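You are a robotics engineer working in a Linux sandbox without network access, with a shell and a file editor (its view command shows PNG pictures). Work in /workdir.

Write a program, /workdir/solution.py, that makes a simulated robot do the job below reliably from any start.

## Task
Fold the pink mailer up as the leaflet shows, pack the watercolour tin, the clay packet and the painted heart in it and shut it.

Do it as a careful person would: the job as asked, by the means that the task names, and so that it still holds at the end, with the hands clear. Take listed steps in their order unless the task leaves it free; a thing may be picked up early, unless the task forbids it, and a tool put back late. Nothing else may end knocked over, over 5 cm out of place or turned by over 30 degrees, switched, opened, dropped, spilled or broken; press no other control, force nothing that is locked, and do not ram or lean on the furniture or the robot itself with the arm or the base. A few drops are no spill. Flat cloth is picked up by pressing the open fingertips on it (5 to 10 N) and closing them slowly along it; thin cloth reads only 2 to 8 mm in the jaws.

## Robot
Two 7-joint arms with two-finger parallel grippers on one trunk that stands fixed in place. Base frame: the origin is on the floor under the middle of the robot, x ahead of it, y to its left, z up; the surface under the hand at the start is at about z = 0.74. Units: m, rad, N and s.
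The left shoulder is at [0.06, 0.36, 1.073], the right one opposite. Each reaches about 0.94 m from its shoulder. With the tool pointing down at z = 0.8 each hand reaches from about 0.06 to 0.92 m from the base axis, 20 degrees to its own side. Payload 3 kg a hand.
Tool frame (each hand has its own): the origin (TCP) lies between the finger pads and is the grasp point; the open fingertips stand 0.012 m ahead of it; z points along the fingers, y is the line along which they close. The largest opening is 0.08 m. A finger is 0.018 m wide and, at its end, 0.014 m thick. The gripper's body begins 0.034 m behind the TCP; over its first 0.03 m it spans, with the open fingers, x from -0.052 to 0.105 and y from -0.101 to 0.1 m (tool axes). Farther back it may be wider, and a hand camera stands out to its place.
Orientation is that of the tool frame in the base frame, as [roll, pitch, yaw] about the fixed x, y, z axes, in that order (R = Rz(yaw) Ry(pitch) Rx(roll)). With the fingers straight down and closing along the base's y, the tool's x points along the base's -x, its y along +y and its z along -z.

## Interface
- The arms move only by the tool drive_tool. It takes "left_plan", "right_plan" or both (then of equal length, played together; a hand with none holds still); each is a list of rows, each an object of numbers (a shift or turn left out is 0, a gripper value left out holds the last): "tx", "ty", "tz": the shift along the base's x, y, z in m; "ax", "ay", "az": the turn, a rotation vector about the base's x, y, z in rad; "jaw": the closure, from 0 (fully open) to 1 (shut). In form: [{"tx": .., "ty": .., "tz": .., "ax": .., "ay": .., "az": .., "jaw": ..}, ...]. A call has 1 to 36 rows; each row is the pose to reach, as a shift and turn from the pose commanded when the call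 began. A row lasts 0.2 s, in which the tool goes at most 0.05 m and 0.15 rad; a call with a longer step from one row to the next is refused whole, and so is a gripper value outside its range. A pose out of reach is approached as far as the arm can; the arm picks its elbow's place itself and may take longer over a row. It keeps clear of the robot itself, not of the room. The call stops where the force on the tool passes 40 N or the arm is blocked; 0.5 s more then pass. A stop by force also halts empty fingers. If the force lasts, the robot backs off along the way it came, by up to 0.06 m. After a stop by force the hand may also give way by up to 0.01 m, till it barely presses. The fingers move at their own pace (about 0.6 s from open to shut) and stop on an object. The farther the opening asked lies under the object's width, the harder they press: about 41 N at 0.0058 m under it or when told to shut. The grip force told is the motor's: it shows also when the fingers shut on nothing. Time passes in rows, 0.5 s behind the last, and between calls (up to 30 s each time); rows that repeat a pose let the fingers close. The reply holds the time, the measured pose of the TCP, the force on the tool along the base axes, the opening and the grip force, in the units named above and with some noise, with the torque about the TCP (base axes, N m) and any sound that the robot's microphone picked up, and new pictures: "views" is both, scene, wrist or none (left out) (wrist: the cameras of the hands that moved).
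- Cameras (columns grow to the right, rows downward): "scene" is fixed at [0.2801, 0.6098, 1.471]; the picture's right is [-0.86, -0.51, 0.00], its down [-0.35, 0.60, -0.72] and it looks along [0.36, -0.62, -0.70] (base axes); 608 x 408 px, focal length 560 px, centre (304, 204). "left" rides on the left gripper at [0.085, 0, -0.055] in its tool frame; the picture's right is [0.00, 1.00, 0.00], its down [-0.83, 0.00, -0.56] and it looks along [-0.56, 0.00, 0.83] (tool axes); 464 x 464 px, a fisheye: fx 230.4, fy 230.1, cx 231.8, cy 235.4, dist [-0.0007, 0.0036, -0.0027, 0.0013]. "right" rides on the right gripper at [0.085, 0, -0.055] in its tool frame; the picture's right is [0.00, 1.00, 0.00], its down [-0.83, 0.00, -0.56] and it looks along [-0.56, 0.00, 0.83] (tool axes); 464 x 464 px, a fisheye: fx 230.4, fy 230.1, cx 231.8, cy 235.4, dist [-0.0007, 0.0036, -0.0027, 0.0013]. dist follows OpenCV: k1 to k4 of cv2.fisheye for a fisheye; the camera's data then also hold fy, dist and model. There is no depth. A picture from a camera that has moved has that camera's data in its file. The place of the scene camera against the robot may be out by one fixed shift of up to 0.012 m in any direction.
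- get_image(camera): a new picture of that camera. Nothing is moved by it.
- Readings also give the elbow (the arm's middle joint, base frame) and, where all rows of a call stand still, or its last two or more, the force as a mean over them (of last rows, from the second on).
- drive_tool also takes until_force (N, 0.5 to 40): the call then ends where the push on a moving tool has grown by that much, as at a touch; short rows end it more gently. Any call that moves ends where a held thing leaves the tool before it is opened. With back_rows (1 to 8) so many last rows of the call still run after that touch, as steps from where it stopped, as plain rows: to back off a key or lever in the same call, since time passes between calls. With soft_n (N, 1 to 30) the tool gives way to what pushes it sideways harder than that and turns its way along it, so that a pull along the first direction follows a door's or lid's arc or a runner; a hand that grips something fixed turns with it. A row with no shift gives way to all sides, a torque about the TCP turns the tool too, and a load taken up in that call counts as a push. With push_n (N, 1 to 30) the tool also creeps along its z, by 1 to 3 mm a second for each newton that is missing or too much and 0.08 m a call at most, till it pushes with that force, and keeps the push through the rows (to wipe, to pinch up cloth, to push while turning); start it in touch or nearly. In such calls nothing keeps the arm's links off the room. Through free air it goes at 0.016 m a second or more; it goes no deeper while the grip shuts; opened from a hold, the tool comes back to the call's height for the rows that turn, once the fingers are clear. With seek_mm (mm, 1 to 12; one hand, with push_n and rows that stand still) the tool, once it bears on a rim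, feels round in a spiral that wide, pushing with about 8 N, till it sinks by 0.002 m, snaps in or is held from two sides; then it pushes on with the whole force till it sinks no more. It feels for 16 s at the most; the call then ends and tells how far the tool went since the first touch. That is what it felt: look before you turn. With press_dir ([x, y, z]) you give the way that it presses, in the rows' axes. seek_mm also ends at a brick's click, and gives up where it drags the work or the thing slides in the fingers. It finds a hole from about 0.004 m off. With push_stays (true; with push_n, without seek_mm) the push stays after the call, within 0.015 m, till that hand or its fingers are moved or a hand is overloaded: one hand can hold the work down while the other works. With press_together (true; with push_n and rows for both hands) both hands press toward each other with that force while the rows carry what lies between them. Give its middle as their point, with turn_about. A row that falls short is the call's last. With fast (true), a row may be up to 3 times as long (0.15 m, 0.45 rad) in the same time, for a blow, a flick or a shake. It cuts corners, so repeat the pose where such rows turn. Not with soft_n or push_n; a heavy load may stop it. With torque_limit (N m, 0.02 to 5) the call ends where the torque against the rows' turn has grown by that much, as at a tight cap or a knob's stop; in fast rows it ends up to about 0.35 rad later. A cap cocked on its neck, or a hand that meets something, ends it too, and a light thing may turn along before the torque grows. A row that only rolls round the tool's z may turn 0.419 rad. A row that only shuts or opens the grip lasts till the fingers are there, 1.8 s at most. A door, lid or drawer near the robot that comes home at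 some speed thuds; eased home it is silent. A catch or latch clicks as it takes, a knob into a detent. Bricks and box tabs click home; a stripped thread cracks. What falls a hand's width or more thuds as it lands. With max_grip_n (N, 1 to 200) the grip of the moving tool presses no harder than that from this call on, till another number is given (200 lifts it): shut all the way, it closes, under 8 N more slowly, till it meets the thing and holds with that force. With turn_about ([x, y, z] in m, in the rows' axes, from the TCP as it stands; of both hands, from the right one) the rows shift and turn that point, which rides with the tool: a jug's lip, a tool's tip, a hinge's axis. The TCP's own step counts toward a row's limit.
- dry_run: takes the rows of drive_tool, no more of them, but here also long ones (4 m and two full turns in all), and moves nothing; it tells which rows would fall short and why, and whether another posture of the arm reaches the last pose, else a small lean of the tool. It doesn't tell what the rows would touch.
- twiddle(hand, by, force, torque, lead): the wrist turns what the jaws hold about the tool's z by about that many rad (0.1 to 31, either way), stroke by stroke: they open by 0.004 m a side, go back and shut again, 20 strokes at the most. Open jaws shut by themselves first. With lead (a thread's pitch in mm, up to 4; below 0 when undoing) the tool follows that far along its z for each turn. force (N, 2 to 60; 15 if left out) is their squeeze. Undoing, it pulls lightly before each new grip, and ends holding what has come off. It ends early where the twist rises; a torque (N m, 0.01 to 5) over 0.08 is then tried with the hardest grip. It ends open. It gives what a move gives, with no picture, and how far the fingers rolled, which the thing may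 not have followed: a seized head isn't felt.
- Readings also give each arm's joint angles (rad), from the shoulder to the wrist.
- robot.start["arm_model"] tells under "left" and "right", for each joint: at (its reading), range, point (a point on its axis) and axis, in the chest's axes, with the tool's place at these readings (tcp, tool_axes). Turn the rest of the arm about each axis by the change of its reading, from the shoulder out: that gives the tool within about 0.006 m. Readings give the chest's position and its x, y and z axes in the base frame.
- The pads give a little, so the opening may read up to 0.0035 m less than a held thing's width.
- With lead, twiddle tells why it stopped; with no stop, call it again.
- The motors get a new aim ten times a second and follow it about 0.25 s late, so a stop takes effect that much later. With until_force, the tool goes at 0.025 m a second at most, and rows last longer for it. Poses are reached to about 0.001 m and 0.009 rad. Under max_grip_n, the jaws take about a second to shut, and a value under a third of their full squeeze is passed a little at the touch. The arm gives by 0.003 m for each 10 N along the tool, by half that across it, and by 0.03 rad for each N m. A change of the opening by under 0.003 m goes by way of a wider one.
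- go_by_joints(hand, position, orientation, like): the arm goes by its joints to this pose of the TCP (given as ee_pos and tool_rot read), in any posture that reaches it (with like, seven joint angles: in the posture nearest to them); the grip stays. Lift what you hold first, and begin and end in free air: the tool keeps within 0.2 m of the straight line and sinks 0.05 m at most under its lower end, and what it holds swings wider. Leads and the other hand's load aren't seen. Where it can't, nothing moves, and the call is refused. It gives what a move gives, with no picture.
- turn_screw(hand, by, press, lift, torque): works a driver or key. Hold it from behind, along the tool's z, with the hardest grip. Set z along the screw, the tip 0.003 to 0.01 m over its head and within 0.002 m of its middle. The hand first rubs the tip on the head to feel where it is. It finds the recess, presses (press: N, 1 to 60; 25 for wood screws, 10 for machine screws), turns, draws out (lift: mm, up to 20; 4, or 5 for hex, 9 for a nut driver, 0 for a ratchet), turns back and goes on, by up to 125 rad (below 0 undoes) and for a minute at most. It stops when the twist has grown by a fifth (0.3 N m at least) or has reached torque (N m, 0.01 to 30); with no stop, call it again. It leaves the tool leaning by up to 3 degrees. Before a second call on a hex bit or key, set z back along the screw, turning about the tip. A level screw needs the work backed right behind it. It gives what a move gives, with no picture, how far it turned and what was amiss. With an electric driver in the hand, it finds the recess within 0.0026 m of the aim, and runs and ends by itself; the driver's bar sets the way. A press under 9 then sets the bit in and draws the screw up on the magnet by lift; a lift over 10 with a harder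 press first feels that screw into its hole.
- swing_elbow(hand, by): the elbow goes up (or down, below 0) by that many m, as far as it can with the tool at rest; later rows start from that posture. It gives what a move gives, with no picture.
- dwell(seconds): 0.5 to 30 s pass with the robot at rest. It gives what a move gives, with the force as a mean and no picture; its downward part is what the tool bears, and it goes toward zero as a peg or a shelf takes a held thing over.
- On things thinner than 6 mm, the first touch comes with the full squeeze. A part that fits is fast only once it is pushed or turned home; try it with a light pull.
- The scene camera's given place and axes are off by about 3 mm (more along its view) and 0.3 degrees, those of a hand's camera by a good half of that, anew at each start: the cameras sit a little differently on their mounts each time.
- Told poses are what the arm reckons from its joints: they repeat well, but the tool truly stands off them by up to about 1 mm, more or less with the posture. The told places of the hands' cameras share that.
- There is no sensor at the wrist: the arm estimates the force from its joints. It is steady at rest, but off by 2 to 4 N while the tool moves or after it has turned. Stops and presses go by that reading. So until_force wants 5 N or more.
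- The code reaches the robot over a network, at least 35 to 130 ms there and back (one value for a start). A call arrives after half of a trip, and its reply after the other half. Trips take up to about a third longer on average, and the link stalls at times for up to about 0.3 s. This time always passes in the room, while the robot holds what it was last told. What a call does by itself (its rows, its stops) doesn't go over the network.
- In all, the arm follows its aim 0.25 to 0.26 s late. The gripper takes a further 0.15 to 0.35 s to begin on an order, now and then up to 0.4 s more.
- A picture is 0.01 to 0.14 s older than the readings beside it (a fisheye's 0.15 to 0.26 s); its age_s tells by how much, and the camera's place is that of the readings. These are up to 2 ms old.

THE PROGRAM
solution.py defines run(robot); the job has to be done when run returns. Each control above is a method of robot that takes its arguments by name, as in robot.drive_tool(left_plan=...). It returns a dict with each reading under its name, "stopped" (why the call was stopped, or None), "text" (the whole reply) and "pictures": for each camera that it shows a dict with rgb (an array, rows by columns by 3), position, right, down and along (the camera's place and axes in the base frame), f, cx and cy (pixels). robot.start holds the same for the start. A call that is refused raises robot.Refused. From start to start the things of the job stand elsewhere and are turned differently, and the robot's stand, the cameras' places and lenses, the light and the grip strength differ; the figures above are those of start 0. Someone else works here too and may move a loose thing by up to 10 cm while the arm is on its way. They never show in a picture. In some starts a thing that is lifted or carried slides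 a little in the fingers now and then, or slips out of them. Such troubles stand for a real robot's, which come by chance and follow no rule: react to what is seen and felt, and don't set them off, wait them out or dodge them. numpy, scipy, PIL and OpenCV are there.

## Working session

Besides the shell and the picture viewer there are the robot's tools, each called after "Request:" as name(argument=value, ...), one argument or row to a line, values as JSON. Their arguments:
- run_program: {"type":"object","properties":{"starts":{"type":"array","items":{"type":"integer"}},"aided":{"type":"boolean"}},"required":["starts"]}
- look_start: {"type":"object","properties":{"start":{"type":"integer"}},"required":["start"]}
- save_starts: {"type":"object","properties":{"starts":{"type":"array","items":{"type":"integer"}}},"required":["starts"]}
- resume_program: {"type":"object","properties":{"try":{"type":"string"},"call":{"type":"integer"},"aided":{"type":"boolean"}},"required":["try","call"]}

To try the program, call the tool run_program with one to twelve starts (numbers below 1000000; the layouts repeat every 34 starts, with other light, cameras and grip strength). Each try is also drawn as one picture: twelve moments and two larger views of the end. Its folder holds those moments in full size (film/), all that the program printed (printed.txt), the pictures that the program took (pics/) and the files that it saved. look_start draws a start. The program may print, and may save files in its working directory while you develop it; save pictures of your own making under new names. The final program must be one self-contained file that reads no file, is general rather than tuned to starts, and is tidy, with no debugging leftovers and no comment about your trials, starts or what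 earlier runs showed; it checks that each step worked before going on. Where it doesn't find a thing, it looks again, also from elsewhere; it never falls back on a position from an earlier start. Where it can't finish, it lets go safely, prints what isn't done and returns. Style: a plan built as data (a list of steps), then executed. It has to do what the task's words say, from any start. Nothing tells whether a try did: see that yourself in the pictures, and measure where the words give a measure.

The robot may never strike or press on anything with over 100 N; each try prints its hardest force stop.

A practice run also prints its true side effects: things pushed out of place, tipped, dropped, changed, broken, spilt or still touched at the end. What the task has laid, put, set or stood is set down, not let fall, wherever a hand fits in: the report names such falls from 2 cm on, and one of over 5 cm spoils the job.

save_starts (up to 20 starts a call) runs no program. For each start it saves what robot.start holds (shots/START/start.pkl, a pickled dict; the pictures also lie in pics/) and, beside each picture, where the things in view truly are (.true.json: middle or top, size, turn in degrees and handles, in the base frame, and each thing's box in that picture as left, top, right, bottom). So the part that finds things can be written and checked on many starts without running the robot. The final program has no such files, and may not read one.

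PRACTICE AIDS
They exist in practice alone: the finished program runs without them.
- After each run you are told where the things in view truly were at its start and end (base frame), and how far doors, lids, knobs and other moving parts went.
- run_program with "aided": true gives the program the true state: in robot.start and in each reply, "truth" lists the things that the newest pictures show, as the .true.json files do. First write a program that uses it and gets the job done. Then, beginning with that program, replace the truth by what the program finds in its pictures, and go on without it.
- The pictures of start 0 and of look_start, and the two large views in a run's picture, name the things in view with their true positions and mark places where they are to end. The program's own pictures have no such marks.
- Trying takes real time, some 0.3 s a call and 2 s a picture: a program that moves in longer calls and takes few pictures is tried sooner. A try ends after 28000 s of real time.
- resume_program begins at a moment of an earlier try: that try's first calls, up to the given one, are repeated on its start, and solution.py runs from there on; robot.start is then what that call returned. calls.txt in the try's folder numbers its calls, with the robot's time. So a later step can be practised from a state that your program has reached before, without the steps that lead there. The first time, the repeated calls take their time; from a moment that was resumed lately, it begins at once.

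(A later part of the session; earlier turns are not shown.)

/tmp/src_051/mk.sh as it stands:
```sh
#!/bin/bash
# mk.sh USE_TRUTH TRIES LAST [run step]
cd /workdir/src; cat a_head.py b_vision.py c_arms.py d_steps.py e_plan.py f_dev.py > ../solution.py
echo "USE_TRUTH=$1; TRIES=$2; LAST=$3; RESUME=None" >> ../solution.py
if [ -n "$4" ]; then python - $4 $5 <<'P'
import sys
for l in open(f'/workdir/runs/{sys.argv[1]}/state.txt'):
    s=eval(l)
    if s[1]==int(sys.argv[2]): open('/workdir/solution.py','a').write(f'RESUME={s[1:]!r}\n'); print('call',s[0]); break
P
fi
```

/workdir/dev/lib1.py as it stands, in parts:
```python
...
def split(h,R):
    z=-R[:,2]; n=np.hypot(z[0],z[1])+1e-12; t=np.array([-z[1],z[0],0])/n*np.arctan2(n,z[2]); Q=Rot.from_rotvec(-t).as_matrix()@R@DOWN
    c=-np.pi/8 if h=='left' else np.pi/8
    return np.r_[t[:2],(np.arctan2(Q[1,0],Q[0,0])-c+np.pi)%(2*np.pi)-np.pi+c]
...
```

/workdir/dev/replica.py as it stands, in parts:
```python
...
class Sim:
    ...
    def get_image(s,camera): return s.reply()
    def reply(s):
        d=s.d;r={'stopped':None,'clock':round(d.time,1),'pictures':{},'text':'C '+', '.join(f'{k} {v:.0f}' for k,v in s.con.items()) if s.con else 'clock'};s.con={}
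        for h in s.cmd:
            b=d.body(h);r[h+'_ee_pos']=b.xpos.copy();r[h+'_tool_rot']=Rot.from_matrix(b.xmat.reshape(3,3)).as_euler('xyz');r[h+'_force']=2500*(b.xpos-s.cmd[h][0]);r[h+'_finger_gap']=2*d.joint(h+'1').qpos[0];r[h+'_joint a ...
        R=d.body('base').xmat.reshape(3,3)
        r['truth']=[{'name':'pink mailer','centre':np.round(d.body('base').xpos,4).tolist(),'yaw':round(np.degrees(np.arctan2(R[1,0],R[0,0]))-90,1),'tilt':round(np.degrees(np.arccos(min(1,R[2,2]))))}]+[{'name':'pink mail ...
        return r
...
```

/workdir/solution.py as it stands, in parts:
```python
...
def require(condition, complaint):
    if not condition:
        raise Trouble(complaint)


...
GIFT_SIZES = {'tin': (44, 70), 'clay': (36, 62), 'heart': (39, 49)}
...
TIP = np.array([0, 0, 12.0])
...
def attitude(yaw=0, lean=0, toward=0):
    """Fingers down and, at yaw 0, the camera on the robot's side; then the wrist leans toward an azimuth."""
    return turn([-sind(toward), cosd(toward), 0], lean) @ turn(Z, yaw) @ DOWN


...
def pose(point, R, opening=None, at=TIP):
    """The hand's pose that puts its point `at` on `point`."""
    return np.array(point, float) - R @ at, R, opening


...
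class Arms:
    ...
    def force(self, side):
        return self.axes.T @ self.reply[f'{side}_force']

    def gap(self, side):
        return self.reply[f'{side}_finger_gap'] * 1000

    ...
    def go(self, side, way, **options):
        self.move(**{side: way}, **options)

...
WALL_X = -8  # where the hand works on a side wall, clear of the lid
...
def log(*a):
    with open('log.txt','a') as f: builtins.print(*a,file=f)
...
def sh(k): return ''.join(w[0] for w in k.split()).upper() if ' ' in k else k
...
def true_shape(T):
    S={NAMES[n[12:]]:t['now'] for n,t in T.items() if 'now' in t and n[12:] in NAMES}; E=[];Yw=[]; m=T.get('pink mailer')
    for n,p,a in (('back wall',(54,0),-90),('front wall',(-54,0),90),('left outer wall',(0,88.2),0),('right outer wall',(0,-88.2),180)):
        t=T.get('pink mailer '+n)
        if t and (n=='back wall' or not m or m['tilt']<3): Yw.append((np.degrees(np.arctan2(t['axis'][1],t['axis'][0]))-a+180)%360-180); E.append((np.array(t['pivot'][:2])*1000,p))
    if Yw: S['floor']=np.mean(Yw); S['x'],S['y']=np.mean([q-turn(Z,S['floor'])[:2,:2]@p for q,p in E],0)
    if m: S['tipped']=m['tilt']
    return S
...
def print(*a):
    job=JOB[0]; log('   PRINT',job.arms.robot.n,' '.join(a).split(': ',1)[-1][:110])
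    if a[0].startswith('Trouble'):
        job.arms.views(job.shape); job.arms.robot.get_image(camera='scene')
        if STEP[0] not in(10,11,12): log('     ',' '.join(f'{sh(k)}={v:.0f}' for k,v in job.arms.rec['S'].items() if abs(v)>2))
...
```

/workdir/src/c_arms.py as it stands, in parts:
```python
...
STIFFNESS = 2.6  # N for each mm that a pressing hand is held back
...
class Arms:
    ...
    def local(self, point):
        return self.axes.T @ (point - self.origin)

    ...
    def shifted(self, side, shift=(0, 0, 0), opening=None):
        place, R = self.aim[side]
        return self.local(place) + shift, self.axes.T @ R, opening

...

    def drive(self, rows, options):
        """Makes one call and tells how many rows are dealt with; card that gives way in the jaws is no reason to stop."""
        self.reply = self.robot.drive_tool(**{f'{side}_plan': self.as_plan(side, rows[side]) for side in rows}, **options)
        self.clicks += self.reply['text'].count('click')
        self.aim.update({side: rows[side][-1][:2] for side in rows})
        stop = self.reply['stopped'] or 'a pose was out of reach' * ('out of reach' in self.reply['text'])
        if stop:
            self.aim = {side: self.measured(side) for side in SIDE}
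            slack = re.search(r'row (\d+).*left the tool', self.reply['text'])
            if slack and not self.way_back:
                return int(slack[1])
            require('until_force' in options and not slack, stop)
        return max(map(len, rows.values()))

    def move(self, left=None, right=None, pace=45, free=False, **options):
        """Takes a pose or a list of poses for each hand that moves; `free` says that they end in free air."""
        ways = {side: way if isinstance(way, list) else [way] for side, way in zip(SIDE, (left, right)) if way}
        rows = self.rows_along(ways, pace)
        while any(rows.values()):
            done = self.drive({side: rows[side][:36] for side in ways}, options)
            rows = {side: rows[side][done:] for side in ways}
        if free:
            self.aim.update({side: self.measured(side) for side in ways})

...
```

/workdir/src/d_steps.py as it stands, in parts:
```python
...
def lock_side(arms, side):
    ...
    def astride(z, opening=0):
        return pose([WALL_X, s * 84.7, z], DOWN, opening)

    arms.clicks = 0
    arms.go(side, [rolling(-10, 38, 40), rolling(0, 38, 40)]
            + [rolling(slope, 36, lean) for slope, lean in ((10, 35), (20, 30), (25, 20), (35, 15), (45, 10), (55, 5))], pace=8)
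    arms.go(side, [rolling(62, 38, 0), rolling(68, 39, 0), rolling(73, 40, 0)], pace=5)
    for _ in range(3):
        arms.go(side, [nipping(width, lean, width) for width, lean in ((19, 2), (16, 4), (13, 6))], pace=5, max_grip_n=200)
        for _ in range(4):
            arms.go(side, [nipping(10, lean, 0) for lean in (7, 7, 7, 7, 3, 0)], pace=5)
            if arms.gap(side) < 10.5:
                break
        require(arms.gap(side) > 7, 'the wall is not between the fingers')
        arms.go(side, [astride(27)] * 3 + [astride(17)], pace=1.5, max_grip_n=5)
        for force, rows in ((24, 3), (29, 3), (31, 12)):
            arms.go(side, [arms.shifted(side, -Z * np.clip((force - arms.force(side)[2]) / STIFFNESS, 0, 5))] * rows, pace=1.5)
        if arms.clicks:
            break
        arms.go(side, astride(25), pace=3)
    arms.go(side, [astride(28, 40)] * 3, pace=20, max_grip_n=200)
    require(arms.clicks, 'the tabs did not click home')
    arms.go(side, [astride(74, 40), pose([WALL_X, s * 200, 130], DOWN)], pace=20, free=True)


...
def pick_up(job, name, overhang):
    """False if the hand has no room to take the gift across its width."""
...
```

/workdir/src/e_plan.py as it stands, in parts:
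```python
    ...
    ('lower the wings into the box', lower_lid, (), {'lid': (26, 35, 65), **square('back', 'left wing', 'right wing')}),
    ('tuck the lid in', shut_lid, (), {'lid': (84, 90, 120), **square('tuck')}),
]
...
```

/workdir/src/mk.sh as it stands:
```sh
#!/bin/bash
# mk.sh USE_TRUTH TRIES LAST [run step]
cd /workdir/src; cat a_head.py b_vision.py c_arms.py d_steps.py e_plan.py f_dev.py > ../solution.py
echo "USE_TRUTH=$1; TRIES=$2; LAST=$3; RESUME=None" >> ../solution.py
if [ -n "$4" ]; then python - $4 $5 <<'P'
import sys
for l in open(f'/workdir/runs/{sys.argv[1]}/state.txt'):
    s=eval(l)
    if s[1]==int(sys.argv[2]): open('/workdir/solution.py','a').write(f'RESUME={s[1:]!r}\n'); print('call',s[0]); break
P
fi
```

```bash
cd /workdir; awk '$1>=162&&$1<=176' runs/058_start143/q.txt | sed 's/ Q .*//'; awk '$1>=172&&$1<=177' runs/058_start144/q.txt | sed 's/ Q .*//'; for d in runs/058_* ; do grep -E "lock_side:(880|882|886|888)" $d/q.txt | sed 's/ Q .*//' | tail -6 | sed 's/.*| \[.*\] F/F/; s/ g.*//' | tr '\n' ' '; echo; done
```

```text
162 raise_side:846 t=335.1 [557.9 430.3  71.1] F[-2  1 -2] g0.0 | [514.5 121.7  57.1] F[-1  2  2] g36.3
163 raise_side:847 t=337.4 [557.9 429.8  71. ] F[-4  2 -1] g0.0 | [515.  121.8  56.9] F[0 2 1] g2.9
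164 raise_side:849 t=340.6 [558.3 429.9  22.9] F[-2  2 -2] g0.0 | [518.1 114.2  62.4] F[-2  1  1] g2.9
165 raise_side:851 t=341.8 [558.5 401.9  23.2] F[-2  1 -2] g0.0 | [518.1 114.1  62.5] F[-2  1  0] g2.9
166 raise_side:852 t=343.2 [558.5 402.1  23.3] F[-4  1 -4] g0.0 | [517.8 121.   57.1] F[-3 -3  6] g2.9
167 raise_side:853 t=346.1 [560.6 315.2 109.5] F[-3  2 -2] g0.0 | [517.8 121.   56.9] F[-2 -1  5] g2.9
168 raise_side:854 t=350.7 [558.1 416.   68.9] F[ 0 -1  0] g0.0 | [517.7 121.1  57. ] F[-2  0  6] g2.9
169 raise_side:855 t=353.9 [560.8 315.7  72.1] F[-2  0  2] g74.1 | [517.7 120.9  56.9] F[-3  0  4] g2.9
170 raise_side:857 t=356.3 [562.5 274.7  77.6] F[-1  4  1] g57.6 | [518.3 120.2  56.7] F[-2 -3  4] g2.9
171 raise_side:858 t=357.8 [562.2 261.4  68.6] F[-1  0  3] g61.6 | [517.6 121.   56.7] F[-3 -1  4] g2.9
172 lock_side:876 t=360.2 [562.6 258.2  47.8] F[-2 -1  2] g31.5 | [517.5 121.6  56.8] F[-4 -1  4] g2.9
173 lock_side:878 t=361.5 [562.  262.2  39.5] F[ 0 -3  3] g23.2 | [517.3 121.8  56.8] F[-5  1  4] g2.9
174 lock_side:880 t=362.8 [562.5 266.6  40.6] F[-1 -5  2] g13.7 | [517.7 122.   56.7] F[-2  2  2] g2.9
175 lock_side:882 t=364.8 [562.7 267.3  41. ] F[-1 -2  0] g9.1 | [517.2 121.8  57.3] F[-4  2  0] g2.9
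176 views:565 t=365.9 [562.7 267.4  41. ] F[-1 -1  0] g9.1 | [517.1 122.   57.6] F[-4  2  0] g2.9
172 raise_side:858 t=358.3 [490.3 281.6  67.9] F[-2  1  3] g62.4 | [441.9 142.8  57. ] F[ 0 -3  7] g2.8
173 lock_side:876 t=360.7 [490.7 279.3  47.8] F[-1  0  5] g30.5 | [442.1 142.6  57. ] F[-1 -4  6] g2.8
174 lock_side:878 t=362.3 [489.9 282.8  38.9] F[ 0 -1  5] g23.2 | [441.9 143.1  57. ] F[-1 -2  1] g2.8
175 lock_side:880 t=364.2 [489.9 287.3  40.7] F[0 0 4] g15.4 | [442.1 142.6  57. ] F[ 1 -3  4] g2.8
176 lock_side:882 t=366.1 [490.4 288.9  40.7] F[-1 -3  1] g9.0 | [441.7 142.3  58.2] F[1 0 4] g2.8
177 views:565 t=367.1 [490.4 289.2  40.7] F[ 0 -2 -1] g9.0 | [441.8 142.6  57.9] F[0 0 4] g2.8
F[0 4 5] F[2 2 4] F[0 3 5] F[0 3 6] F[0 2 5] F[1 2 6] 
F[-2  1 10] F[2 2 6] F[1 2 4] F[0 0 5] F[0 1 5] F[1 0 7] 
F[-1 -2  6] F[-2 -2  6] F[-1 -1  6] F[1 0 6] F[3 1 4] F[3 1 4] 
F[0 0 1] F[ 1 -1 -1] F[-1 -2  1] F[-1  0  1] F[-1  0  2] F[ 1 -1 -1] 
F[-4  4  4] F[-4  3  6] F[-5  3  4] F[-4  4  5] F[-3  4  2] F[-4  4  3] 
F[ 0  4 -2] F[1 0 0] F[-1  0  1] F[1 1 0] F[2 1 1] F[1 2 0] 
F[-4 -3  7] F[-2 -1  2] F[-1 -3  2] F[ 0 -3  0] F[-2 -1  2] F[-1 -3  2] 
F[2 7 6] F[2 6 6] F[2 5 6] F[2 5 6] F[3 6 6] F[3 5 7] 
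F[-4  2  2] F[-3  3  2] F[-4  2  6] F[-3  3  3] F[-2  3  3] F[-2  4  3] 
F[-1 -5  7] F[-2 -5  7] F[ 1 -2  4] F[ 0 -4  4] F[ 1 -4  5] F[ 1 -4  5] 
F[-3 -1 10] F[-3  0  9] F[-1  0 10] F[-3 -1 10] F[-1  0  8] F[-1  1  6] 
F[0 5 0] F[0 3 4] F[0 1 4] F[1 2 2] F[2 3 2] F[2 2 1] 
```

```bash
cd /workdir; src/mk.sh 0 1 8 058_start143 8; cat >> solution.py <<'P'
def PRE(job):
    arms=job.arms; side='left'; s=1
    def nipping(width, lean, opening):
        return pose([WALL_X, s * 89.7, 27], attitude(0, lean, 90 * s), opening, TIP + s * width / 2 * Y)
    def st(tag):
        T=arms.robot.get_image(camera='right')['truth']; S=true_shape({t['name']:t for t in T})
        log(tag,'gap',round(arms.gap(side),1),arms.reply['left_grasp_force'],arms.force('left'),arms.force('right'),arms.reply['left_moment'],arms.reply['right_moment'],{sh(k):round(float(v),1) for k,v in S.items() if sh(k) in('LO','LT','LI','tipped','front')})
    p,R,_=nipping(13,6,13); arms.aim['left']=(arms.origin+arms.axes@p,arms.axes@R)
    st('start')
    for leans in((7,7,7,7),(3,),(0,)):
        arms.go(side,[nipping(10,l,0) for l in leans],pace=5); st(leans)
    raise SystemExit
P
python - <<'P'
import json
for l in open('/workdir/runs/058_start143/q.txt'):
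    if 171<=int(l.split()[0])<=176: print(l.split()[0],l.split(' Q ')[1].strip())
P
```

```text
call 160
171 [[-0.646, 0.567, 0.665, 2.285, 0.869, 0.606, -0.81], [0.379, 0.742, 0.431, 1.969, 0.213, 0.173, -1.159]]
172 [[0.136, 0.442, 0.058, 2.339, 0.175, 0.351, 0.054], [0.375, 0.744, 0.433, 1.967, 0.211, 0.176, -1.162]]
173 [[0.253, 0.463, -0.051, 2.327, 0.063, 0.36, 0.176], [0.377, 0.744, 0.433, 1.967, 0.211, 0.178, -1.164]]
174 [[0.087, 0.459, 0.089, 2.337, 0.195, 0.337, 0.009], [0.374, 0.745, 0.435, 1.965, 0.211, 0.178, -1.164]]
175 [[0.216, 0.457, -0.028, 2.334, 0.089, 0.349, 0.143], [0.374, 0.744, 0.436, 1.969, 0.211, 0.173, -1.166]]
176 [[0.215, 0.457, -0.026, 2.334, 0.089, 0.351, 0.141], [0.375, 0.742, 0.436, 1.969, 0.211, 0.175, -1.164]]
```

Request:
resume_program(
  try="058_start143",
  call=174,
  aided=true,
)

```text
start 143: the program ran to its end; ended at 368 s after 8 calls; force stops 0; side effects: gift box front is still touched; gift box left side is still touched; gift box left inner is still touched; picture: runs/059_start143/film.png
truly, at the start (base frame, m): pink mailer middle [0.611, 0.209, 0.741], turned -92.0 degrees; watercolour tin middle [0.727, -0.196, 0.754], turned -84.0 degrees; pink mailer inside top [0.615, 0.209, 0.743], turned -92.0 degrees; clay packet middle [0.642, -0.199, 0.754], turned -93.0 degrees; painted heart middle [0.556, -0.202, 0.754], turned -78.0 degrees; gift board middle [0.642, -0.199, 0.743], turned -88.0 degrees; pink mailer front wall middle [0.526, 0.212, 0.741], turned to 0.0 degrees (shut 90.0, open 0.0); pink mailer left front ear middle [0.531, 0.321, 0.741], turned to -0.0 degrees (shut 90.0, open 0.0); pink mailer right front ear middle [0.523, 0.104, 0.741], turned to -0.0 degrees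 (shut 90.0, open 0.0); pink mailer right inner wall middle [0.604, 0.02, 0.741], turned to 0.0 degrees (shut 90.0, open 0.0); pink mailer left outer wall middle [0.615, 0.329, 0.741], turned to -0.0 degrees (shut 90.0, open 0.0); flower centre middle [0.543, -0.485, 0.747], turned 0.0 degrees; flower centre middle [0.597, -0.485, 0.747], turned 0.0 degrees; pink mailer left wall top middle [0.616, 0.364, 0.741], turned to 0.0 degrees (shut 90.0, open 0.0); flower centre middle [0.651, -0.485, 0.747], turned 0.0 degrees; pink mailer right outer wall middle [0.606, 0.089, 0.741], turned to -0.0 degrees (shut 90.0, open 0.0)
truly, at the end (base frame, m): pink mailer middle [0.573, 0.183, 0.742], turned -88.0 degrees; watercolour tin middle [0.727, -0.196, 0.754], turned -84.0 degrees; pink mailer inside top [0.577, 0.183, 0.743], turned -88.0 degrees; clay packet middle [0.642, -0.199, 0.754], turned -93.0 degrees; painted heart middle [0.556, -0.202, 0.754], turned -78.0 degrees; pink mailer left inner wall middle [0.569, 0.265, 0.775], turned to 107.1 degrees (shut 90.0, open 0.0); pink mailer left outer wall middle [0.569, 0.271, 0.773], turned to 89.8 degrees (shut 90.0, open 0.0); pink mailer left front ear middle [0.537, 0.267, 0.773], turned to 89.5 degrees (shut 90.0, open 0.0); pink mailer left wall top middle [0.569, 0.268, 0.806], turned to 73.1 degrees (shut 90.0, open 0.0); pink mailer left back ear middle [0.603, 0.27, 0.774], turned to 89.5 degrees (shut 90.0, open 0.0); pink mailer right front ear middle [0.544, 0.097, 0.773], turned to 89.4 degrees (shut 90.0, open 0.0); pink mailer right wall top middle [0.576, 0.098, 0.805], turned to 88.1 degrees (shut 90.0, open 0.0); pink mailer front wall middle [0.517, 0.181, 0.773], turned to 86.5 degrees (shut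 90.0, open 0.0); pink mailer right inner wall middle [0.576, 0.102, 0.774], turned to 91.2 degrees (shut 90.0, open 0.0); pink mailer right outer wall middle [0.576, 0.095, 0.773], turned to 89.5 degrees (shut 90.0, open 0.0); pink mailer right back ear middle [0.609, 0.099, 0.774], turned to 89.4 degrees (shut 90.0, open 0.0)
truly, parts that move: pink mailer front wall turns from 90 (shut) to 0 (open) degrees: 0 at the start, 0 to 140.7 on the way, 86.5 at the end; pink mailer left front ear turns from 90 (shut) to 0 (open) degrees: -0 at the start, -8.8 to 127 on the way, 89.5 at the end; pink mailer right front ear turns from 90 (shut) to 0 (open) degrees: -0 at the start, -8.8 to 129.4 on the way, 89.4 at the end; pink mailer right inner wall turns from 90 (shut) to 0 (open) degrees: 0 at the start, 0 to 114.1 on the way, 91.2 at the end; pink mailer left outer wall turns from 90 (shut) to 0 (open) degrees: -0 at the start, -0 to 90.4 on the way, 89.8 at the end; pink mailer left wall top turns from 90 (shut) to 0 (open) degrees: 0 at the start, -0.6 to 90.9 on the way, 73.1 at the end; pink mailer right outer wall turns from 90 (shut) to 0 (open) degrees: -0 at the start, -0.1 to 90.4 on the way, 89.5 at the end; pink mailer left inner wall turns from 90 (shut) to 0 (open) degrees: 0 at the start, 0 to 109.7 on the way, 107.1 at the end
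```

```bash
cd /workdir; cat runs/059*/log.txt
```

```text
start gap 13.9 4.6 [-0.8 -5.   2.3] [-1.9  2.9  2.1] [0.08, -0.22, -0.14] [-0.26, 0.17, -0.2] {'LI': 100.3, 'LO': 89.4, 'LT': 72.7, 'front': 87.1, 'tipped': 0.0}
(7, 7, 7, 7) gap 12.3 39.4 [-0.8 -6.7  2.7] [-2.9  4.9  2.3] [0.52, -0.13, -0.04] [-0.17, -0.14, -0.33] {'LI': 103.7, 'LO': 89.5, 'LT': 71.0, 'front': 87.1, 'tipped': 0.0}
(3,) gap 9.1 38.9 [-2.8 -2.6  5.2] [-4.2  4.6  2.9] [0.49, -0.14, 0.04] [-0.12, -0.23, -0.3] {'LI': 109.6, 'LO': 89.9, 'LT': 70.4, 'front': 86.4, 'tipped': 0.0}
(0,) gap 8.9 38.8 [-1.6 -1.9  4.2] [-3.3  5.8  1.7] [-0.01, -0.56, 0.0] [-0.29, -0.33, -0.16] {'LI': 107.1, 'LO': 89.8, 'LT': 73.1, 'front': 86.5, 'tipped': 0.0}
```

```bash
cd /workdir; python - <<'P'
p='src/c_arms.py'; s=open(p).read()
s=s.replace("def drive(self, rows, options):","def drive(self, rows, may_stop, options):")
s=s.replace("require('until_force' in options and not slack, stop)","require(may_stop and not slack, stop)")
s=s.replace('''pace=45, free=False, **options):
        """Takes a pose or a list of poses for each hand that moves; `free` says that they end in free air."""''','''pace=45, free=False, may_stop=False, **options):
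        """Takes a pose or a list of poses for each hand; `free`: they end in free air; `may_stop`: a stop by force is no fault."""''')
s=s.replace("for side in ways}, options)","for side in ways}, may_stop or 'until_force' in options, options)")
open(p,'w').write(s)
p='src/d_steps.py'; s=open(p).read()
s=s.replace("(7, 7, 7, 7, 3, 0)], pace=5)","(7, 7, 7, 7, 3, 0)], pace=5, may_stop=True)")
s=s.replace("[astride(17)], pace=1.5, max_grip_n=5)","[astride(17)], pace=1.5, may_stop=True, max_grip_n=5)")
s=s.replace('''            arms.go(side, [arms.shifted(side, -Z * np.clip((force - arms.force(side)[2]) / STIFFNESS, 0, 5))] * rows, pace=1.5)
''','''            deeper = np.clip((force - arms.force(side)[2]) / STIFFNESS, 0, 5)
            arms.go(side, [arms.shifted(side, -deeper * Z)] * rows, pace=1.5, may_stop=True)
''')
open(p,'w').write(s)
p='src/e_plan.py'; s=open(p).read()
s=s.replace("'lid': (84, 90, 120)","'lid': (82, 90, 120)"); open(p,'w').write(s)
P
grep -n may_stop src/*.py | wc -l
cat > dev/pre_put.py <<'P'
def put(job,name,x,y,yaw,ground):
    arms=job.arms; pick_up(job,name,0)
    arms.go('right',[pose([x,min(y,-220),150],attitude(yaw),0),pose([x,y,150],attitude(yaw),0)][:1]+[pose([x,min(y,-220),40],attitude(yaw),0),pose([x,y,40],attitude(yaw),0),pose([x,y,ground+9],attitude(yaw),0)],pace=25)
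    arms.way_back=None; w=GIFT_SIZES[name][0]+4
    arms.go('right',[arms.shifted('right',opening=w)]*3,max_grip_n=200); arms.go('right',[pose([x,y,40],attitude(yaw),w),pose([x,min(y,-220),60],attitude(yaw),w),pose([x,min(y,-220),150],attitude(yaw),w)],free=True)
    job.lifted.discard(name)
def shove(job,a,b,z,R):
    job.arms.go('right',[pose([*a,120],R,0),pose([*a,z],R,0)],free=True); job.arms.go('right',pose([*b,z],R,0),pace=6); job.arms.go('right',[pose([*a,z],R,0),pose([a[0],min(a[1],-220),150],R,0)],free=True)
P
src/mk.sh 0 1 12 058_start139 10; cat dev/pre_put.py >> solution.py; cat >> solution.py <<'P'
def PRE(job):
    put(job,'tin',-5,-205,0,0)
    shove(job,(-5,-250),(-5,-160),8,attitude(90,25,-90))
    h=job.arms.local(np.array([*job.gifts['heart'],0]))[:2]; c=job.arms.local(np.array([*job.gifts['clay'],0]))[:2]; u=(h-c)/np.linalg.norm(h-c)
    shove(job,c-45*u,c+14*u,12,attitude(90))
P
```

```text
8
call 189
```

```bash
cd /workdir; sed -i 's/8,attitude(90,25,-90))/8,attitude(90))/' solution.py; tail -5 solution.py
```

```text
def PRE(job):
    put(job,'tin',-5,-205,0,0)
    shove(job,(-5,-250),(-5,-160),8,attitude(90))
    h=job.arms.local(np.array([*job.gifts['heart'],0]))[:2]; c=job.arms.local(np.array([*job.gifts['clay'],0]))[:2]; u=(h-c)/np.linalg.norm(h-c)
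    shove(job,c-45*u,c+14*u,12,attitude(90))
```

Request:
resume_program(
  try="058_start139",
  call=189,
  aided=true,
)

```text
start 139: the program ran to its end; ended at 603 s after 145 calls; force stops 0; side effects: none; picture: runs/060_start139/film.png
truly, at the start (base frame, m): pink mailer middle [0.529, 0.211, 0.741], turned -85.0 degrees; watercolour tin middle [0.63, -0.186, 0.754], turned -91.0 degrees; pink mailer inside top [0.533, 0.212, 0.743], turned -85.0 degrees; clay packet middle [0.545, -0.179, 0.754], turned -100.0 degrees; painted heart middle [0.459, -0.172, 0.754], turned -85.0 degrees; pink mailer back wall middle [0.614, 0.218, 0.741], turned to -0.0 degrees (shut 90.0, open 0.0); pink mailer lid middle [0.698, 0.225, 0.741], turned to -0.0 degrees (shut 90.0, open 0.0); pink mailer left lid wing middle [0.69, 0.325, 0.741], turned to 0.0 degrees (shut 90.0, open 0.0); pink mailer left back ear middle [0.604, 0.326, 0.741], turned to 0.0 degrees (shut 90.0, open 0.0); pink mailer right lid wing middle [0.706, 0.125, 0.741], turned to 0.0 degrees (shut 90.0, open 0.0); pink mailer tuck flap middle [0.778, 0.231, 0.741], turned to -0.0 degrees (shut 90.0, open 0.0); pink mailer right back ear middle [0.621, 0.11, 0.741], turned to 0.0 degrees (shut 90.0, open 0.0); pink mailer left outer wall middle [0.519, 0.331, 0.741], turned to -0.0 degrees (shut 90.0, open 0.0); pink mailer right outer wall middle [0.538, 0.092, 0.741], turned to -0.0 degrees (shut 90.0, open 0.0); pink mailer left wall top middle [0.517, 0.366, 0.741], turned to 0.0 degrees (shut 90.0, open 0.0); gift board middle [0.545, -0.179, 0.743], turned -95.0 degrees
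truly, at the end (base frame, m): pink mailer middle [0.495, 0.211, 0.741], turned -89.0 degrees; watercolour tin middle [0.495, 0.261, 0.751], turned -178.0 degrees; clay packet middle [0.495, 0.221, 0.751], turned -179.0 degrees; painted heart middle [0.487, 0.182, 0.751], turned -179.0 degrees; pink mailer right lid wing middle [0.563, 0.112, 0.857], turned to 0.1 degrees (shut 90.0, open 0.0); pink mailer left lid wing middle [0.558, 0.313, 0.857], turned to 0.1 degrees (shut 90.0, open 0.0); pink mailer right wall top middle [0.497, 0.126, 0.805], turned to 88.9 degrees (shut 90.0, open 0.0); pink mailer left wall top middle [0.493, 0.296, 0.805], turned to 89.2 degrees (shut 90.0, open 0.0); pink mailer right outer wall middle [0.497, 0.122, 0.773], turned to 89.5 degrees (shut 90.0, open 0.0); pink mailer right front ear middle [0.465, 0.125, 0.773], turned to 89.4 degrees (shut 90.0, open 0.0); pink mailer left outer wall middle [0.493, 0.299, 0.773], turned to 89.5 degrees (shut 90.0, open 0.0); pink mailer right inner wall middle [0.497, 0.13, 0.774], turned to 90.5 degrees (shut 90.0, open 0.0); pink mailer left front ear middle [0.461, 0.295, 0.773], turned to 89.4 degrees (shut 90.0, open 0.0); pink mailer right back ear middle [0.53, 0.127, 0.774], turned to 89.4 degrees (shut 90.0, open 0.0); pink mailer left inner wall middle [0.493, 0.292, 0.774], turned to 90.1 degrees (shut 90.0, open 0.0); pink mailer left back ear middle [0.526, 0.297, 0.774], turned to 89.4 degrees (shut 90.0, open 0.0)
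truly, parts that move: pink mailer back wall turns from 90 (shut) to 0 (open) degrees: -0 at the start, -0 to 91.2 on the way, 84 at the end; pink mailer lid turns from 90 (shut) to 0 (open) degrees: -0 at the start, -0 to 10.9 on the way, 0.9 at the end; pink mailer left lid wing turns from 90 (shut) to 0 (open) degrees: 0 at the start, 0 to 0.1 on the way, 0.1 at the end; pink mailer left back ear turns from 90 (shut) to 0 (open) degrees: 0 at the start, -1.4 to 121.3 on the way, 89.4 at the end; pink mailer right lid wing turns from 90 (shut) to 0 (open) degrees: 0 at the start, 0 to 0.1 on the way, 0.1 at the end; pink mailer tuck flap turns from 90 (shut) to 0 (open) degrees: -0 at the start, -0 to 3 on the way, 1.2 at the end; pink mailer right back ear turns from 90 (shut) to 0 (open) degrees: 0 at the start, -1.5 to 129.9 on the way, 89.4 at the end; pink mailer left outer wall turns from 90 (shut) to 0 (open) degrees: -0 at the start, -0 to 90.4 on the way, 89.5 at the end
```

```bash
cd /workdir; cat runs/060*/log.txt | cut -c1-170; sed 's/ Q .*//; s/\[.*|//' runs/060*/q.txt | grep -E "move_into|close_on|pick_up"
```

```text
   tin=0.96 e1
10 pack the watercolour tin call=20 t=425.0
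   MOVED 23 clay packet [-42.   0.   0.]
   tin=0.32 e260
   tin=0.33 e376
   tin=0.95 e3
   tin=0.95 e4
   tin=0.33 e261
   tin=0.33 e375
   tin=0.95 e3
   tin=0.95 e5
   tin=0.97 e2
   held 0.93 -1
   box tin:4..46 @2,23,11
   fit q=0.96 0s x=494.3(-0.7) y=212.3(+1.3) floor=1.7(+0.0) LFE=80/89
11 pack the clay packet call=75 t=504.0
   clay=0.87 e1
   !! 83 close_on 980 ["stopped in row 3 (right hand): the force on the tool changed by as much as was asked; the commanded pose now lies on the row's line, as far along 
   clay=0.86 e1
   MOVED 96 clay packet [65.  2.  0.]
   clay=0.83 e1
   held 0.75 -0
   box tin:28..68 clay:-9..28 @1,8,11
   fit q=0.96 0s x=494.5(-0.5) y=212.6(+1.6) floor=1.8(+0.1) LFE=80/89
12 pack the painted heart call=120 t=572.3
   heart=0.98 e3
   held 0.94 0
   box tin:28..68 clay:-9..27 heart:-48..-9 @-8,-30,11
   fit q=0.95 0s x=494.3(-0.7) y=212.4(+1.4) floor=1.7(-0.0) LFE=80/89
   PRINT 145 The mailer is folded, packed and shut.
END 603.1
5 pick_up:1000 t=395.2  [ 629. -185.   62.] F[-5 -1  1] g65.6
8 close_on:979 t=397.7  [ 630.2 -185.6   39.9] F[-3  1  2] g55.5
9 close_on:980 t=398.9  [ 630.1 -185.6   26.1] F[-2  0  0] g55.5
10 close_on:984 t=400.6  [ 630.5 -185.1   26.3] F[-1 -1 -1] g43.5
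11 pick_up:1007 t=401.6  [ 630.2 -185.2   61.6] F[-1  1 -2] g43.5
45 move_into_open:1024 t=458.6  [491.   60.9  71.2] F[-2  0 -1] g80.0
46 close_on:979 t=460.2  [490.5  74.7  31.6] F[-3  0  0] g80.0
47 close_on:980 t=461.4  [490.6  74.7  19.3] F[1 0 1] g80.0
48 close_on:984 t=463.4  [490.4  75.7  19. ] F[ 1 -1  1] g69.6
49 move_into_open:1026 t=467.3  [ 653.2 -188.2   25.3] F[2 0 1] g69.6
50 move_into_open:1028 t=469.6  [ 652.6 -187.7  111. ] F[ 1  0 -1] g80.0
54 pick_up:1000 t=477.5  [ 644.2 -181.8   61.9] F[ 4 -2 -1] g66.0
57 close_on:979 t=480.0  [ 644.  -182.7   39.8] F[ 4 -2  0] g56.0
58 close_on:980 t=481.2  [ 644.  -183.    25.8] F[0 0 0] g56.0
59 close_on:984 t=483.1  [ 644.2 -182.9   26.3] F[ 0  0 -2] g43.5
60 pick_up:1007 t=484.2  [ 643.9 -183.2   62.2] F[ 0  0 -2] g43.5
79 pick_up:1000 t=511.1  [ 503.3 -188.    61.5] F[-3  2  0] g66.0
82 close_on:979 t=513.6  [ 503.1 -188.7   40.7] F[-2  1  0] g48.0
83 close_on:980 t=514.9  [ 504.  -188.3   34.2] F[-2  0  0] g48.0
84 close_on:982 t=516.0  [ 502.4 -187.9   78. ] F[-1  0 -1] g48.0
88 move_into_open:1024 t=525.0  [ 503.6 -194.    71.9] F[ 2 -1  0] g80.0
89 close_on:979 t=526.4  [ 503.  -178.3   40.3] F[ 2 -2 -1] g74.0
90 close_on:980 t=527.6  [ 504.  -177.9   26.6] F[1 0 1] g74.0
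91 close_on:984 t=529.3  [ 503.  -178.3   25.3] F[1 1 1] g61.5
92 move_into_open:1026 t=531.3  [ 568.2 -176.7   26. ] F[0 1 1] g61.5
93 move_into_open:1028 t=533.8  [ 568.3 -177.2  110.8] F[ 0  1 -1] g79.5
97 pick_up:1000 t=542.4  [ 567.8 -184.5   61.8] F[-4  4  1] g65.5
100 close_on:979 t=545.0  [ 567.7 -186.7   40.5] F[-3  3  0] g47.5
101 close_on:980 t=546.2  [ 568.4 -186.6   26.1] F[-1  1  1] g47.5
102 close_on:984 t=548.1  [ 567.9 -186.6   26.1] F[-1  0  3] g35.5
103 pick_up:1007 t=549.1  [ 567.7 -186.5   61.4] F[-1  0  0] g35.5
124 pick_up:1000 t=577.8  [ 461.2 -170.3   62.4] F[-1  0  1] g65.5
127 close_on:979 t=580.2  [ 461.4 -171.9   39.7] F[-1  2  0] g50.5
128 close_on:980 t=581.4  [ 461.1 -171.5   25.6] F[ 2 -2 -1] g50.5
129 close_on:984 t=583.0  [ 460.9 -171.1   26.4] F[ 0 -2  0] g38.8
130 pick_up:1007 t=584.0  [ 460.5 -171.5   62.7] F[ 2 -2 -1] g38.8
```

```bash
cd /workdir; cat src/{a_head,b_vision,c_arms,d_steps,e_plan}.py > solution.py; python -c "import ast,sys; ast.parse(open('solution.py').read())"; wc solution.py; cp solution.py /workdir/dev/final_v1.py; awk 'length>140' solution.py | wc -l
```

```text
 1265  8243 63073 solution.py
1
```

Request:
run_program(
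  starts=[147,148,149,150,151,152,153,154,155,156,157,158],
)

```text
start 147: the program ran to its end; ended at 636 s after 316 calls; force stops 0; side effects: none; picture: runs/061_start147/film.png
truly, at the start (base frame, m): pink mailer middle [0.575, 0.171, 0.741], turned -95.0 degrees; watercolour tin middle [0.696, -0.204, 0.754], turned -78.0 degrees; pink mailer inside top [0.579, 0.171, 0.743], turned -95.0 degrees; clay packet middle [0.611, -0.215, 0.754], turned -87.0 degrees; painted heart middle [0.526, -0.228, 0.754], turned -72.0 degrees; pink mailer left outer wall middle [0.586, 0.29, 0.741], turned to -0.0 degrees (shut 90.0, open 0.0); pink mailer left front ear middle [0.502, 0.287, 0.741], turned to -0.0 degrees (shut 90.0, open 0.0); pink mailer front wall middle [0.49, 0.179, 0.741], turned to 0.0 degrees (shut 90.0, open 0.0); pink mailer left wall top middle [0.59, 0.325, 0.741], turned to 0.0 degrees (shut 90.0, open 0.0); pink mailer left back ear middle [0.669, 0.271, 0.741], turned to 0.0 degrees (shut 90.0, open 0.0); gift board middle [0.611, -0.215, 0.743], turned -82.0 degrees; pink mailer back wall middle [0.66, 0.163, 0.741], turned to -0.0 degrees (shut 90.0, open 0.0); pink mailer left inner wall middle [0.593, 0.359, 0.741], turned to 0.0 degrees (shut 90.0, open 0.0); pink mailer right front ear middle [0.481, 0.071, 0.741], turned to -0.0 degrees (shut 90.0, open 0.0); pink mailer right outer wall middle [0.564, 0.052, 0.741], turned to -0.0 degrees (shut 90.0, open 0.0); pink mailer left lid wing middle [0.753, 0.255, 0.741], turned to 0.0 degrees (shut 90.0, open 0.0)
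truly, at the end (base frame, m): pink mailer right wall top middle [0.513, 0.083, 0.805], turned to 88.7 degrees (shut 90.0, open 0.0); pink mailer left wall top middle [0.512, 0.254, 0.805], turned to 88.4 degrees (shut 90.0, open 0.0); pink mailer right outer wall middle [0.513, 0.08, 0.773], turned to 89.6 degrees (shut 90.0, open 0.0); pink mailer left outer wall middle [0.512, 0.257, 0.773], turned to 89.6 degrees (shut 90.0, open 0.0); pink mailer right inner wall middle [0.513, 0.087, 0.774], turned to 90.6 degrees (shut 90.0, open 0.0); pink mailer left inner wall middle [0.512, 0.25, 0.774], turned to 90.9 degrees (shut 90.0, open 0.0); pink mailer lid middle [0.513, 0.169, 0.802], turned to 91.3 degrees (shut 90.0, open 0.0); gift board middle [0.611, -0.215, 0.743], turned -82.0 degrees; pink mailer front wall middle [0.457, 0.168, 0.773], turned to 86.3 degrees (shut 90.0, open 0.0); yellow napkin middle [0.858, 0.531, 0.764], its own corners [[0.891, 0.517, 0.744], [0.93, 0.454, 0.751], [0.776, 0.581, 0.741], [0.87, 0.596, 0.74]], 21% lying open
truly, parts that move: pink mailer left outer wall turns from 90 (shut) to 0 (open) degrees: -0 at the start, -0 to 90.4 on the way, 89.6 at the end; pink mailer left front ear turns from 90 (shut) to 0 (open) degrees: -0 at the start, -6.9 to 127.9 on the way, 89.4 at the end; pink mailer front wall turns from 90 (shut) to 0 (open) degrees: 0 at the start, 0 to 139.8 on the way, 86.3 at the end; pink mailer left wall top turns from 90 (shut) to 0 (open) degrees: 0 at the start, -0.5 to 92.2 on the way, 88.4 at the end; pink mailer left back ear turns from 90 (shut) to 0 (open) degrees: 0 at the start, -1.4 to 123.5 on the way, 89.5 at the end; pink mailer back wall turns from 90 (shut) to 0 (open) degrees: -0 at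 the start, -0 to 91.2 on the way, 91.2 at the end; pink mailer left inner wall turns from 90 (shut) to 0 (open) degrees: 0 at the start, 0 to 109.5 on the way, 90.9 at the end; pink mailer right front ear turns from 90 (shut) to 0 (open) degrees: -0 at the start, -6.9 to 128.8 on the way, 89.4 at the end
The mailer is folded, packed and shut.

start 148: the program ran to its end; ended at 657 s after 323 calls; force stops 0; side effects: none; picture: runs/061_start148/film.png
truly, at the start (base frame, m): pink mailer middle [0.563, 0.175, 0.741], turned -90.0 degrees; watercolour tin middle [0.652, -0.154, 0.754], turned -84.0 degrees; pink mailer inside top [0.567, 0.175, 0.743], turned -90.0 degrees; clay packet middle [0.567, -0.158, 0.754], turned -93.0 degrees; painted heart middle [0.482, -0.162, 0.754], turned -78.0 degrees; pink mailer left back ear middle [0.647, 0.284, 0.741], turned to 0.0 degrees (shut 90.0, open 0.0); pink mailer left outer wall middle [0.563, 0.295, 0.741], turned to -0.0 degrees (shut 90.0, open 0.0); pink mailer left wall top middle [0.563, 0.33, 0.741], turned to 0.0 degrees (shut 90.0, open 0.0); pink mailer left inner wall middle [0.563, 0.364, 0.741], turned to 0.0 degrees (shut 90.0, open 0.0); pink mailer left lid wing middle [0.733, 0.275, 0.741], turned to 0.0 degrees (shut 90.0, open 0.0); gift board middle [0.567, -0.158, 0.743], turned -88.0 degrees; pink mailer back wall middle [0.649, 0.175, 0.741], turned to -0.0 degrees (shut 90.0, open 0.0); pink mailer left front ear middle [0.479, 0.284, 0.741], turned to -0.0 degrees (shut 90.0, open 0.0); pink mailer lid middle [0.732, 0.175, 0.741], turned to -0.0 degrees (shut 90.0, open 0.0); pink mailer front wall middle [0.478, 0.175, 0.741], turned to 0.0 degrees (shut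 90.0, open 0.0); pink mailer right inner wall middle [0.563, -0.014, 0.741], turned to 0.0 degrees (shut 90.0, open 0.0)
truly, at the end (base frame, m): pink mailer right wall top middle [0.485, 0.108, 0.805], turned to 89.4 degrees (shut 90.0, open 0.0); pink mailer left wall top middle [0.472, 0.278, 0.805], turned to 89.3 degrees (shut 90.0, open 0.0); pink mailer right outer wall middle [0.485, 0.105, 0.773], turned to 89.6 degrees (shut 90.0, open 0.0); pink mailer left outer wall middle [0.471, 0.282, 0.773], turned to 89.6 degrees (shut 90.0, open 0.0); pink mailer right inner wall middle [0.484, 0.112, 0.774], turned to 90.0 degrees (shut 90.0, open 0.0); pink mailer left inner wall middle [0.472, 0.274, 0.774], turned to 90.1 degrees (shut 90.0, open 0.0); gift board middle [0.567, -0.158, 0.743], turned -88.0 degrees; pink mailer lid middle [0.478, 0.193, 0.802], turned to 91.3 degrees (shut 90.0, open 0.0); pink mailer front wall middle [0.423, 0.189, 0.773], turned to 87.0 degrees (shut 90.0, open 0.0); yellow napkin middle [0.808, 0.581, 0.764], its own corners [[0.841, 0.567, 0.744], [0.88, 0.504, 0.751], [0.726, 0.631, 0.741], [0.82, 0.646, 0.74]], 21% lying open
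truly, parts that move: pink mailer left back ear turns from 90 (shut) to 0 (open) degrees: 0 at the start, -1.4 to 124.2 on the way, 89.5 at the end; pink mailer left outer wall turns from 90 (shut) to 0 (open) degrees: -0 at the start, -0 to 90.4 on the way, 89.6 at the end; pink mailer left wall top turns from 90 (shut) to 0 (open) degrees: 0 at the start, -0.6 to 92.1 on the way, 89.3 at the end; pink mailer left inner wall turns from 90 (shut) to 0 (open) degrees: 0 at the start, 0 to 107.9 on the way, 90.1 at the end; pink mailer left lid wing turns from 90 (shut) to 0 (open) degrees: 0 at the start, -0.6 to 129.5 on the way, 89 at the end; pink mailer back wall turns from 90 (shut) to 0 (open) degrees: -0 at the start, -0 to 91.2 on the way, 91.2 at the end; pink mailer left front ear turns from 90 (shut) to 0 (open) degrees: -0 at the start, -6.9 to 127.6 on the way, 89.4 at the end; pink mailer lid turns from 90 (shut) to 0 (open) degrees: -0 at the start, -4.8 to 91.3 on the way, 91.3 at the end
The mailer is folded, packed and shut.

start 149: the program ran to its end; ended at 629 s after 315 calls; force stops 0; side effects: none; picture: runs/061_start149/film.png
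truly, at the start (base frame, m): pink mailer middle [0.561, 0.107, 0.741], turned -86.0 degrees; watercolour tin middle [0.701, -0.244, 0.754], turned -88.0 degrees; pink mailer inside top [0.565, 0.107, 0.743], turned -86.0 degrees; clay packet middle [0.616, -0.242, 0.754], turned -97.0 degrees; painted heart middle [0.53, -0.239, 0.754], turned -82.0 degrees; pink mailer left back ear middle [0.637, 0.222, 0.741], turned to 0.0 degrees (shut 90.0, open 0.0); pink mailer left lid wing middle [0.723, 0.219, 0.741], turned to 0.0 degrees (shut 90.0, open 0.0); gift board middle [0.616, -0.242, 0.743], turned -92.0 degrees; pink mailer left wall top middle [0.55, 0.261, 0.741], turned to 0.0 degrees (shut 90.0, open 0.0); pink mailer left outer wall middle [0.552, 0.226, 0.741], turned to -0.0 degrees (shut 90.0, open 0.0); pink mailer left inner wall middle [0.547, 0.295, 0.741], turned to 0.0 degrees (shut 90.0, open 0.0); pink mailer back wall middle [0.647, 0.113, 0.741], turned to -0.0 degrees (shut 90.0, open 0.0); pink mailer lid middle [0.73, 0.12, 0.741], turned to -0.0 degrees (shut 90.0, open 0.0); pink mailer left front ear middle [0.469, 0.209, 0.741], turned to -0.0 degrees (shut 90.0, open 0.0); pink mailer tuck flap middle [0.81, 0.126, 0.741], turned to -0.0 degrees (shut 90.0, open 0.0); pink mailer front wall middle [0.476, 0.1, 0.741], turned to 0.0 degrees (shut 90.0, open 0.0)
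truly, at the end (base frame, m): pink mailer right wall top middle [0.513, 0.049, 0.805], turned to 88.6 degrees (shut 90.0, open 0.0); pink mailer left wall top middle [0.503, 0.22, 0.805], turned to 90.1 degrees (shut 90.0, open 0.0); pink mailer right outer wall middle [0.513, 0.046, 0.773], turned to 89.6 degrees (shut 90.0, open 0.0); pink mailer left outer wall middle [0.503, 0.223, 0.773], turned to 89.6 degrees (shut 90.0, open 0.0); pink mailer right inner wall middle [0.512, 0.053, 0.774], turned to 90.8 degrees (shut 90.0, open 0.0); pink mailer left inner wall middle [0.503, 0.216, 0.774], turned to 89.3 degrees (shut 90.0, open 0.0); pink mailer lid middle [0.509, 0.135, 0.802], turned to 91.9 degrees (shut 90.0, open 0.0); gift board middle [0.616, -0.242, 0.743], turned -92.0 degrees; pink mailer front wall middle [0.452, 0.131, 0.773], turned to 86.7 degrees (shut 90.0, open 0.0); yellow napkin middle [0.858, 0.481, 0.764], its own corners [[0.891, 0.467, 0.744], [0.93, 0.404, 0.751], [0.776, 0.531, 0.741], [0.87, 0.546, 0.74]], 21% lying open
truly, parts that move: pink mailer left back ear turns from 90 (shut) to 0 (open) degrees: 0 at the start, -1.4 to 123.4 on the way, 89.5 at the end; pink mailer left lid wing turns from 90 (shut) to 0 (open) degrees: 0 at the start, -0.4 to 130.9 on the way, 89 at the end; pink mailer left wall top turns from 90 (shut) to 0 (open) degrees: 0 at the start, -0.5 to 92.6 on the way, 90.1 at the end; pink mailer left outer wall turns from 90 (shut) to 0 (open) degrees: -0 at the start, -0.1 to 90.4 on the way, 89.6 at the end; pink mailer left inner wall turns from 90 (shut) to 0 (open) degrees: 0 at the start, 0 to 105.8 on the way, 89.3 at the end; pink mailer back wall turns from 90 (shut) to 0 (open) degrees: -0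 at the start, -0 to 90.9 on the way, 90.7 at the end; pink mailer lid turns from 90 (shut) to 0 (open) degrees: -0 at the start, -3.8 to 91.9 on the way, 91.9 at the end; pink mailer left front ear turns from 90 (shut) to 0 (open) degrees: -0 at the start, -8.4 to 127 on the way, 89.4 at the end
The mailer is folded, packed and shut.

start 150: the program ran to its end; ended at 644 s after 316 calls; force stops 0; side effects: none; picture: runs/061_start150/film.png
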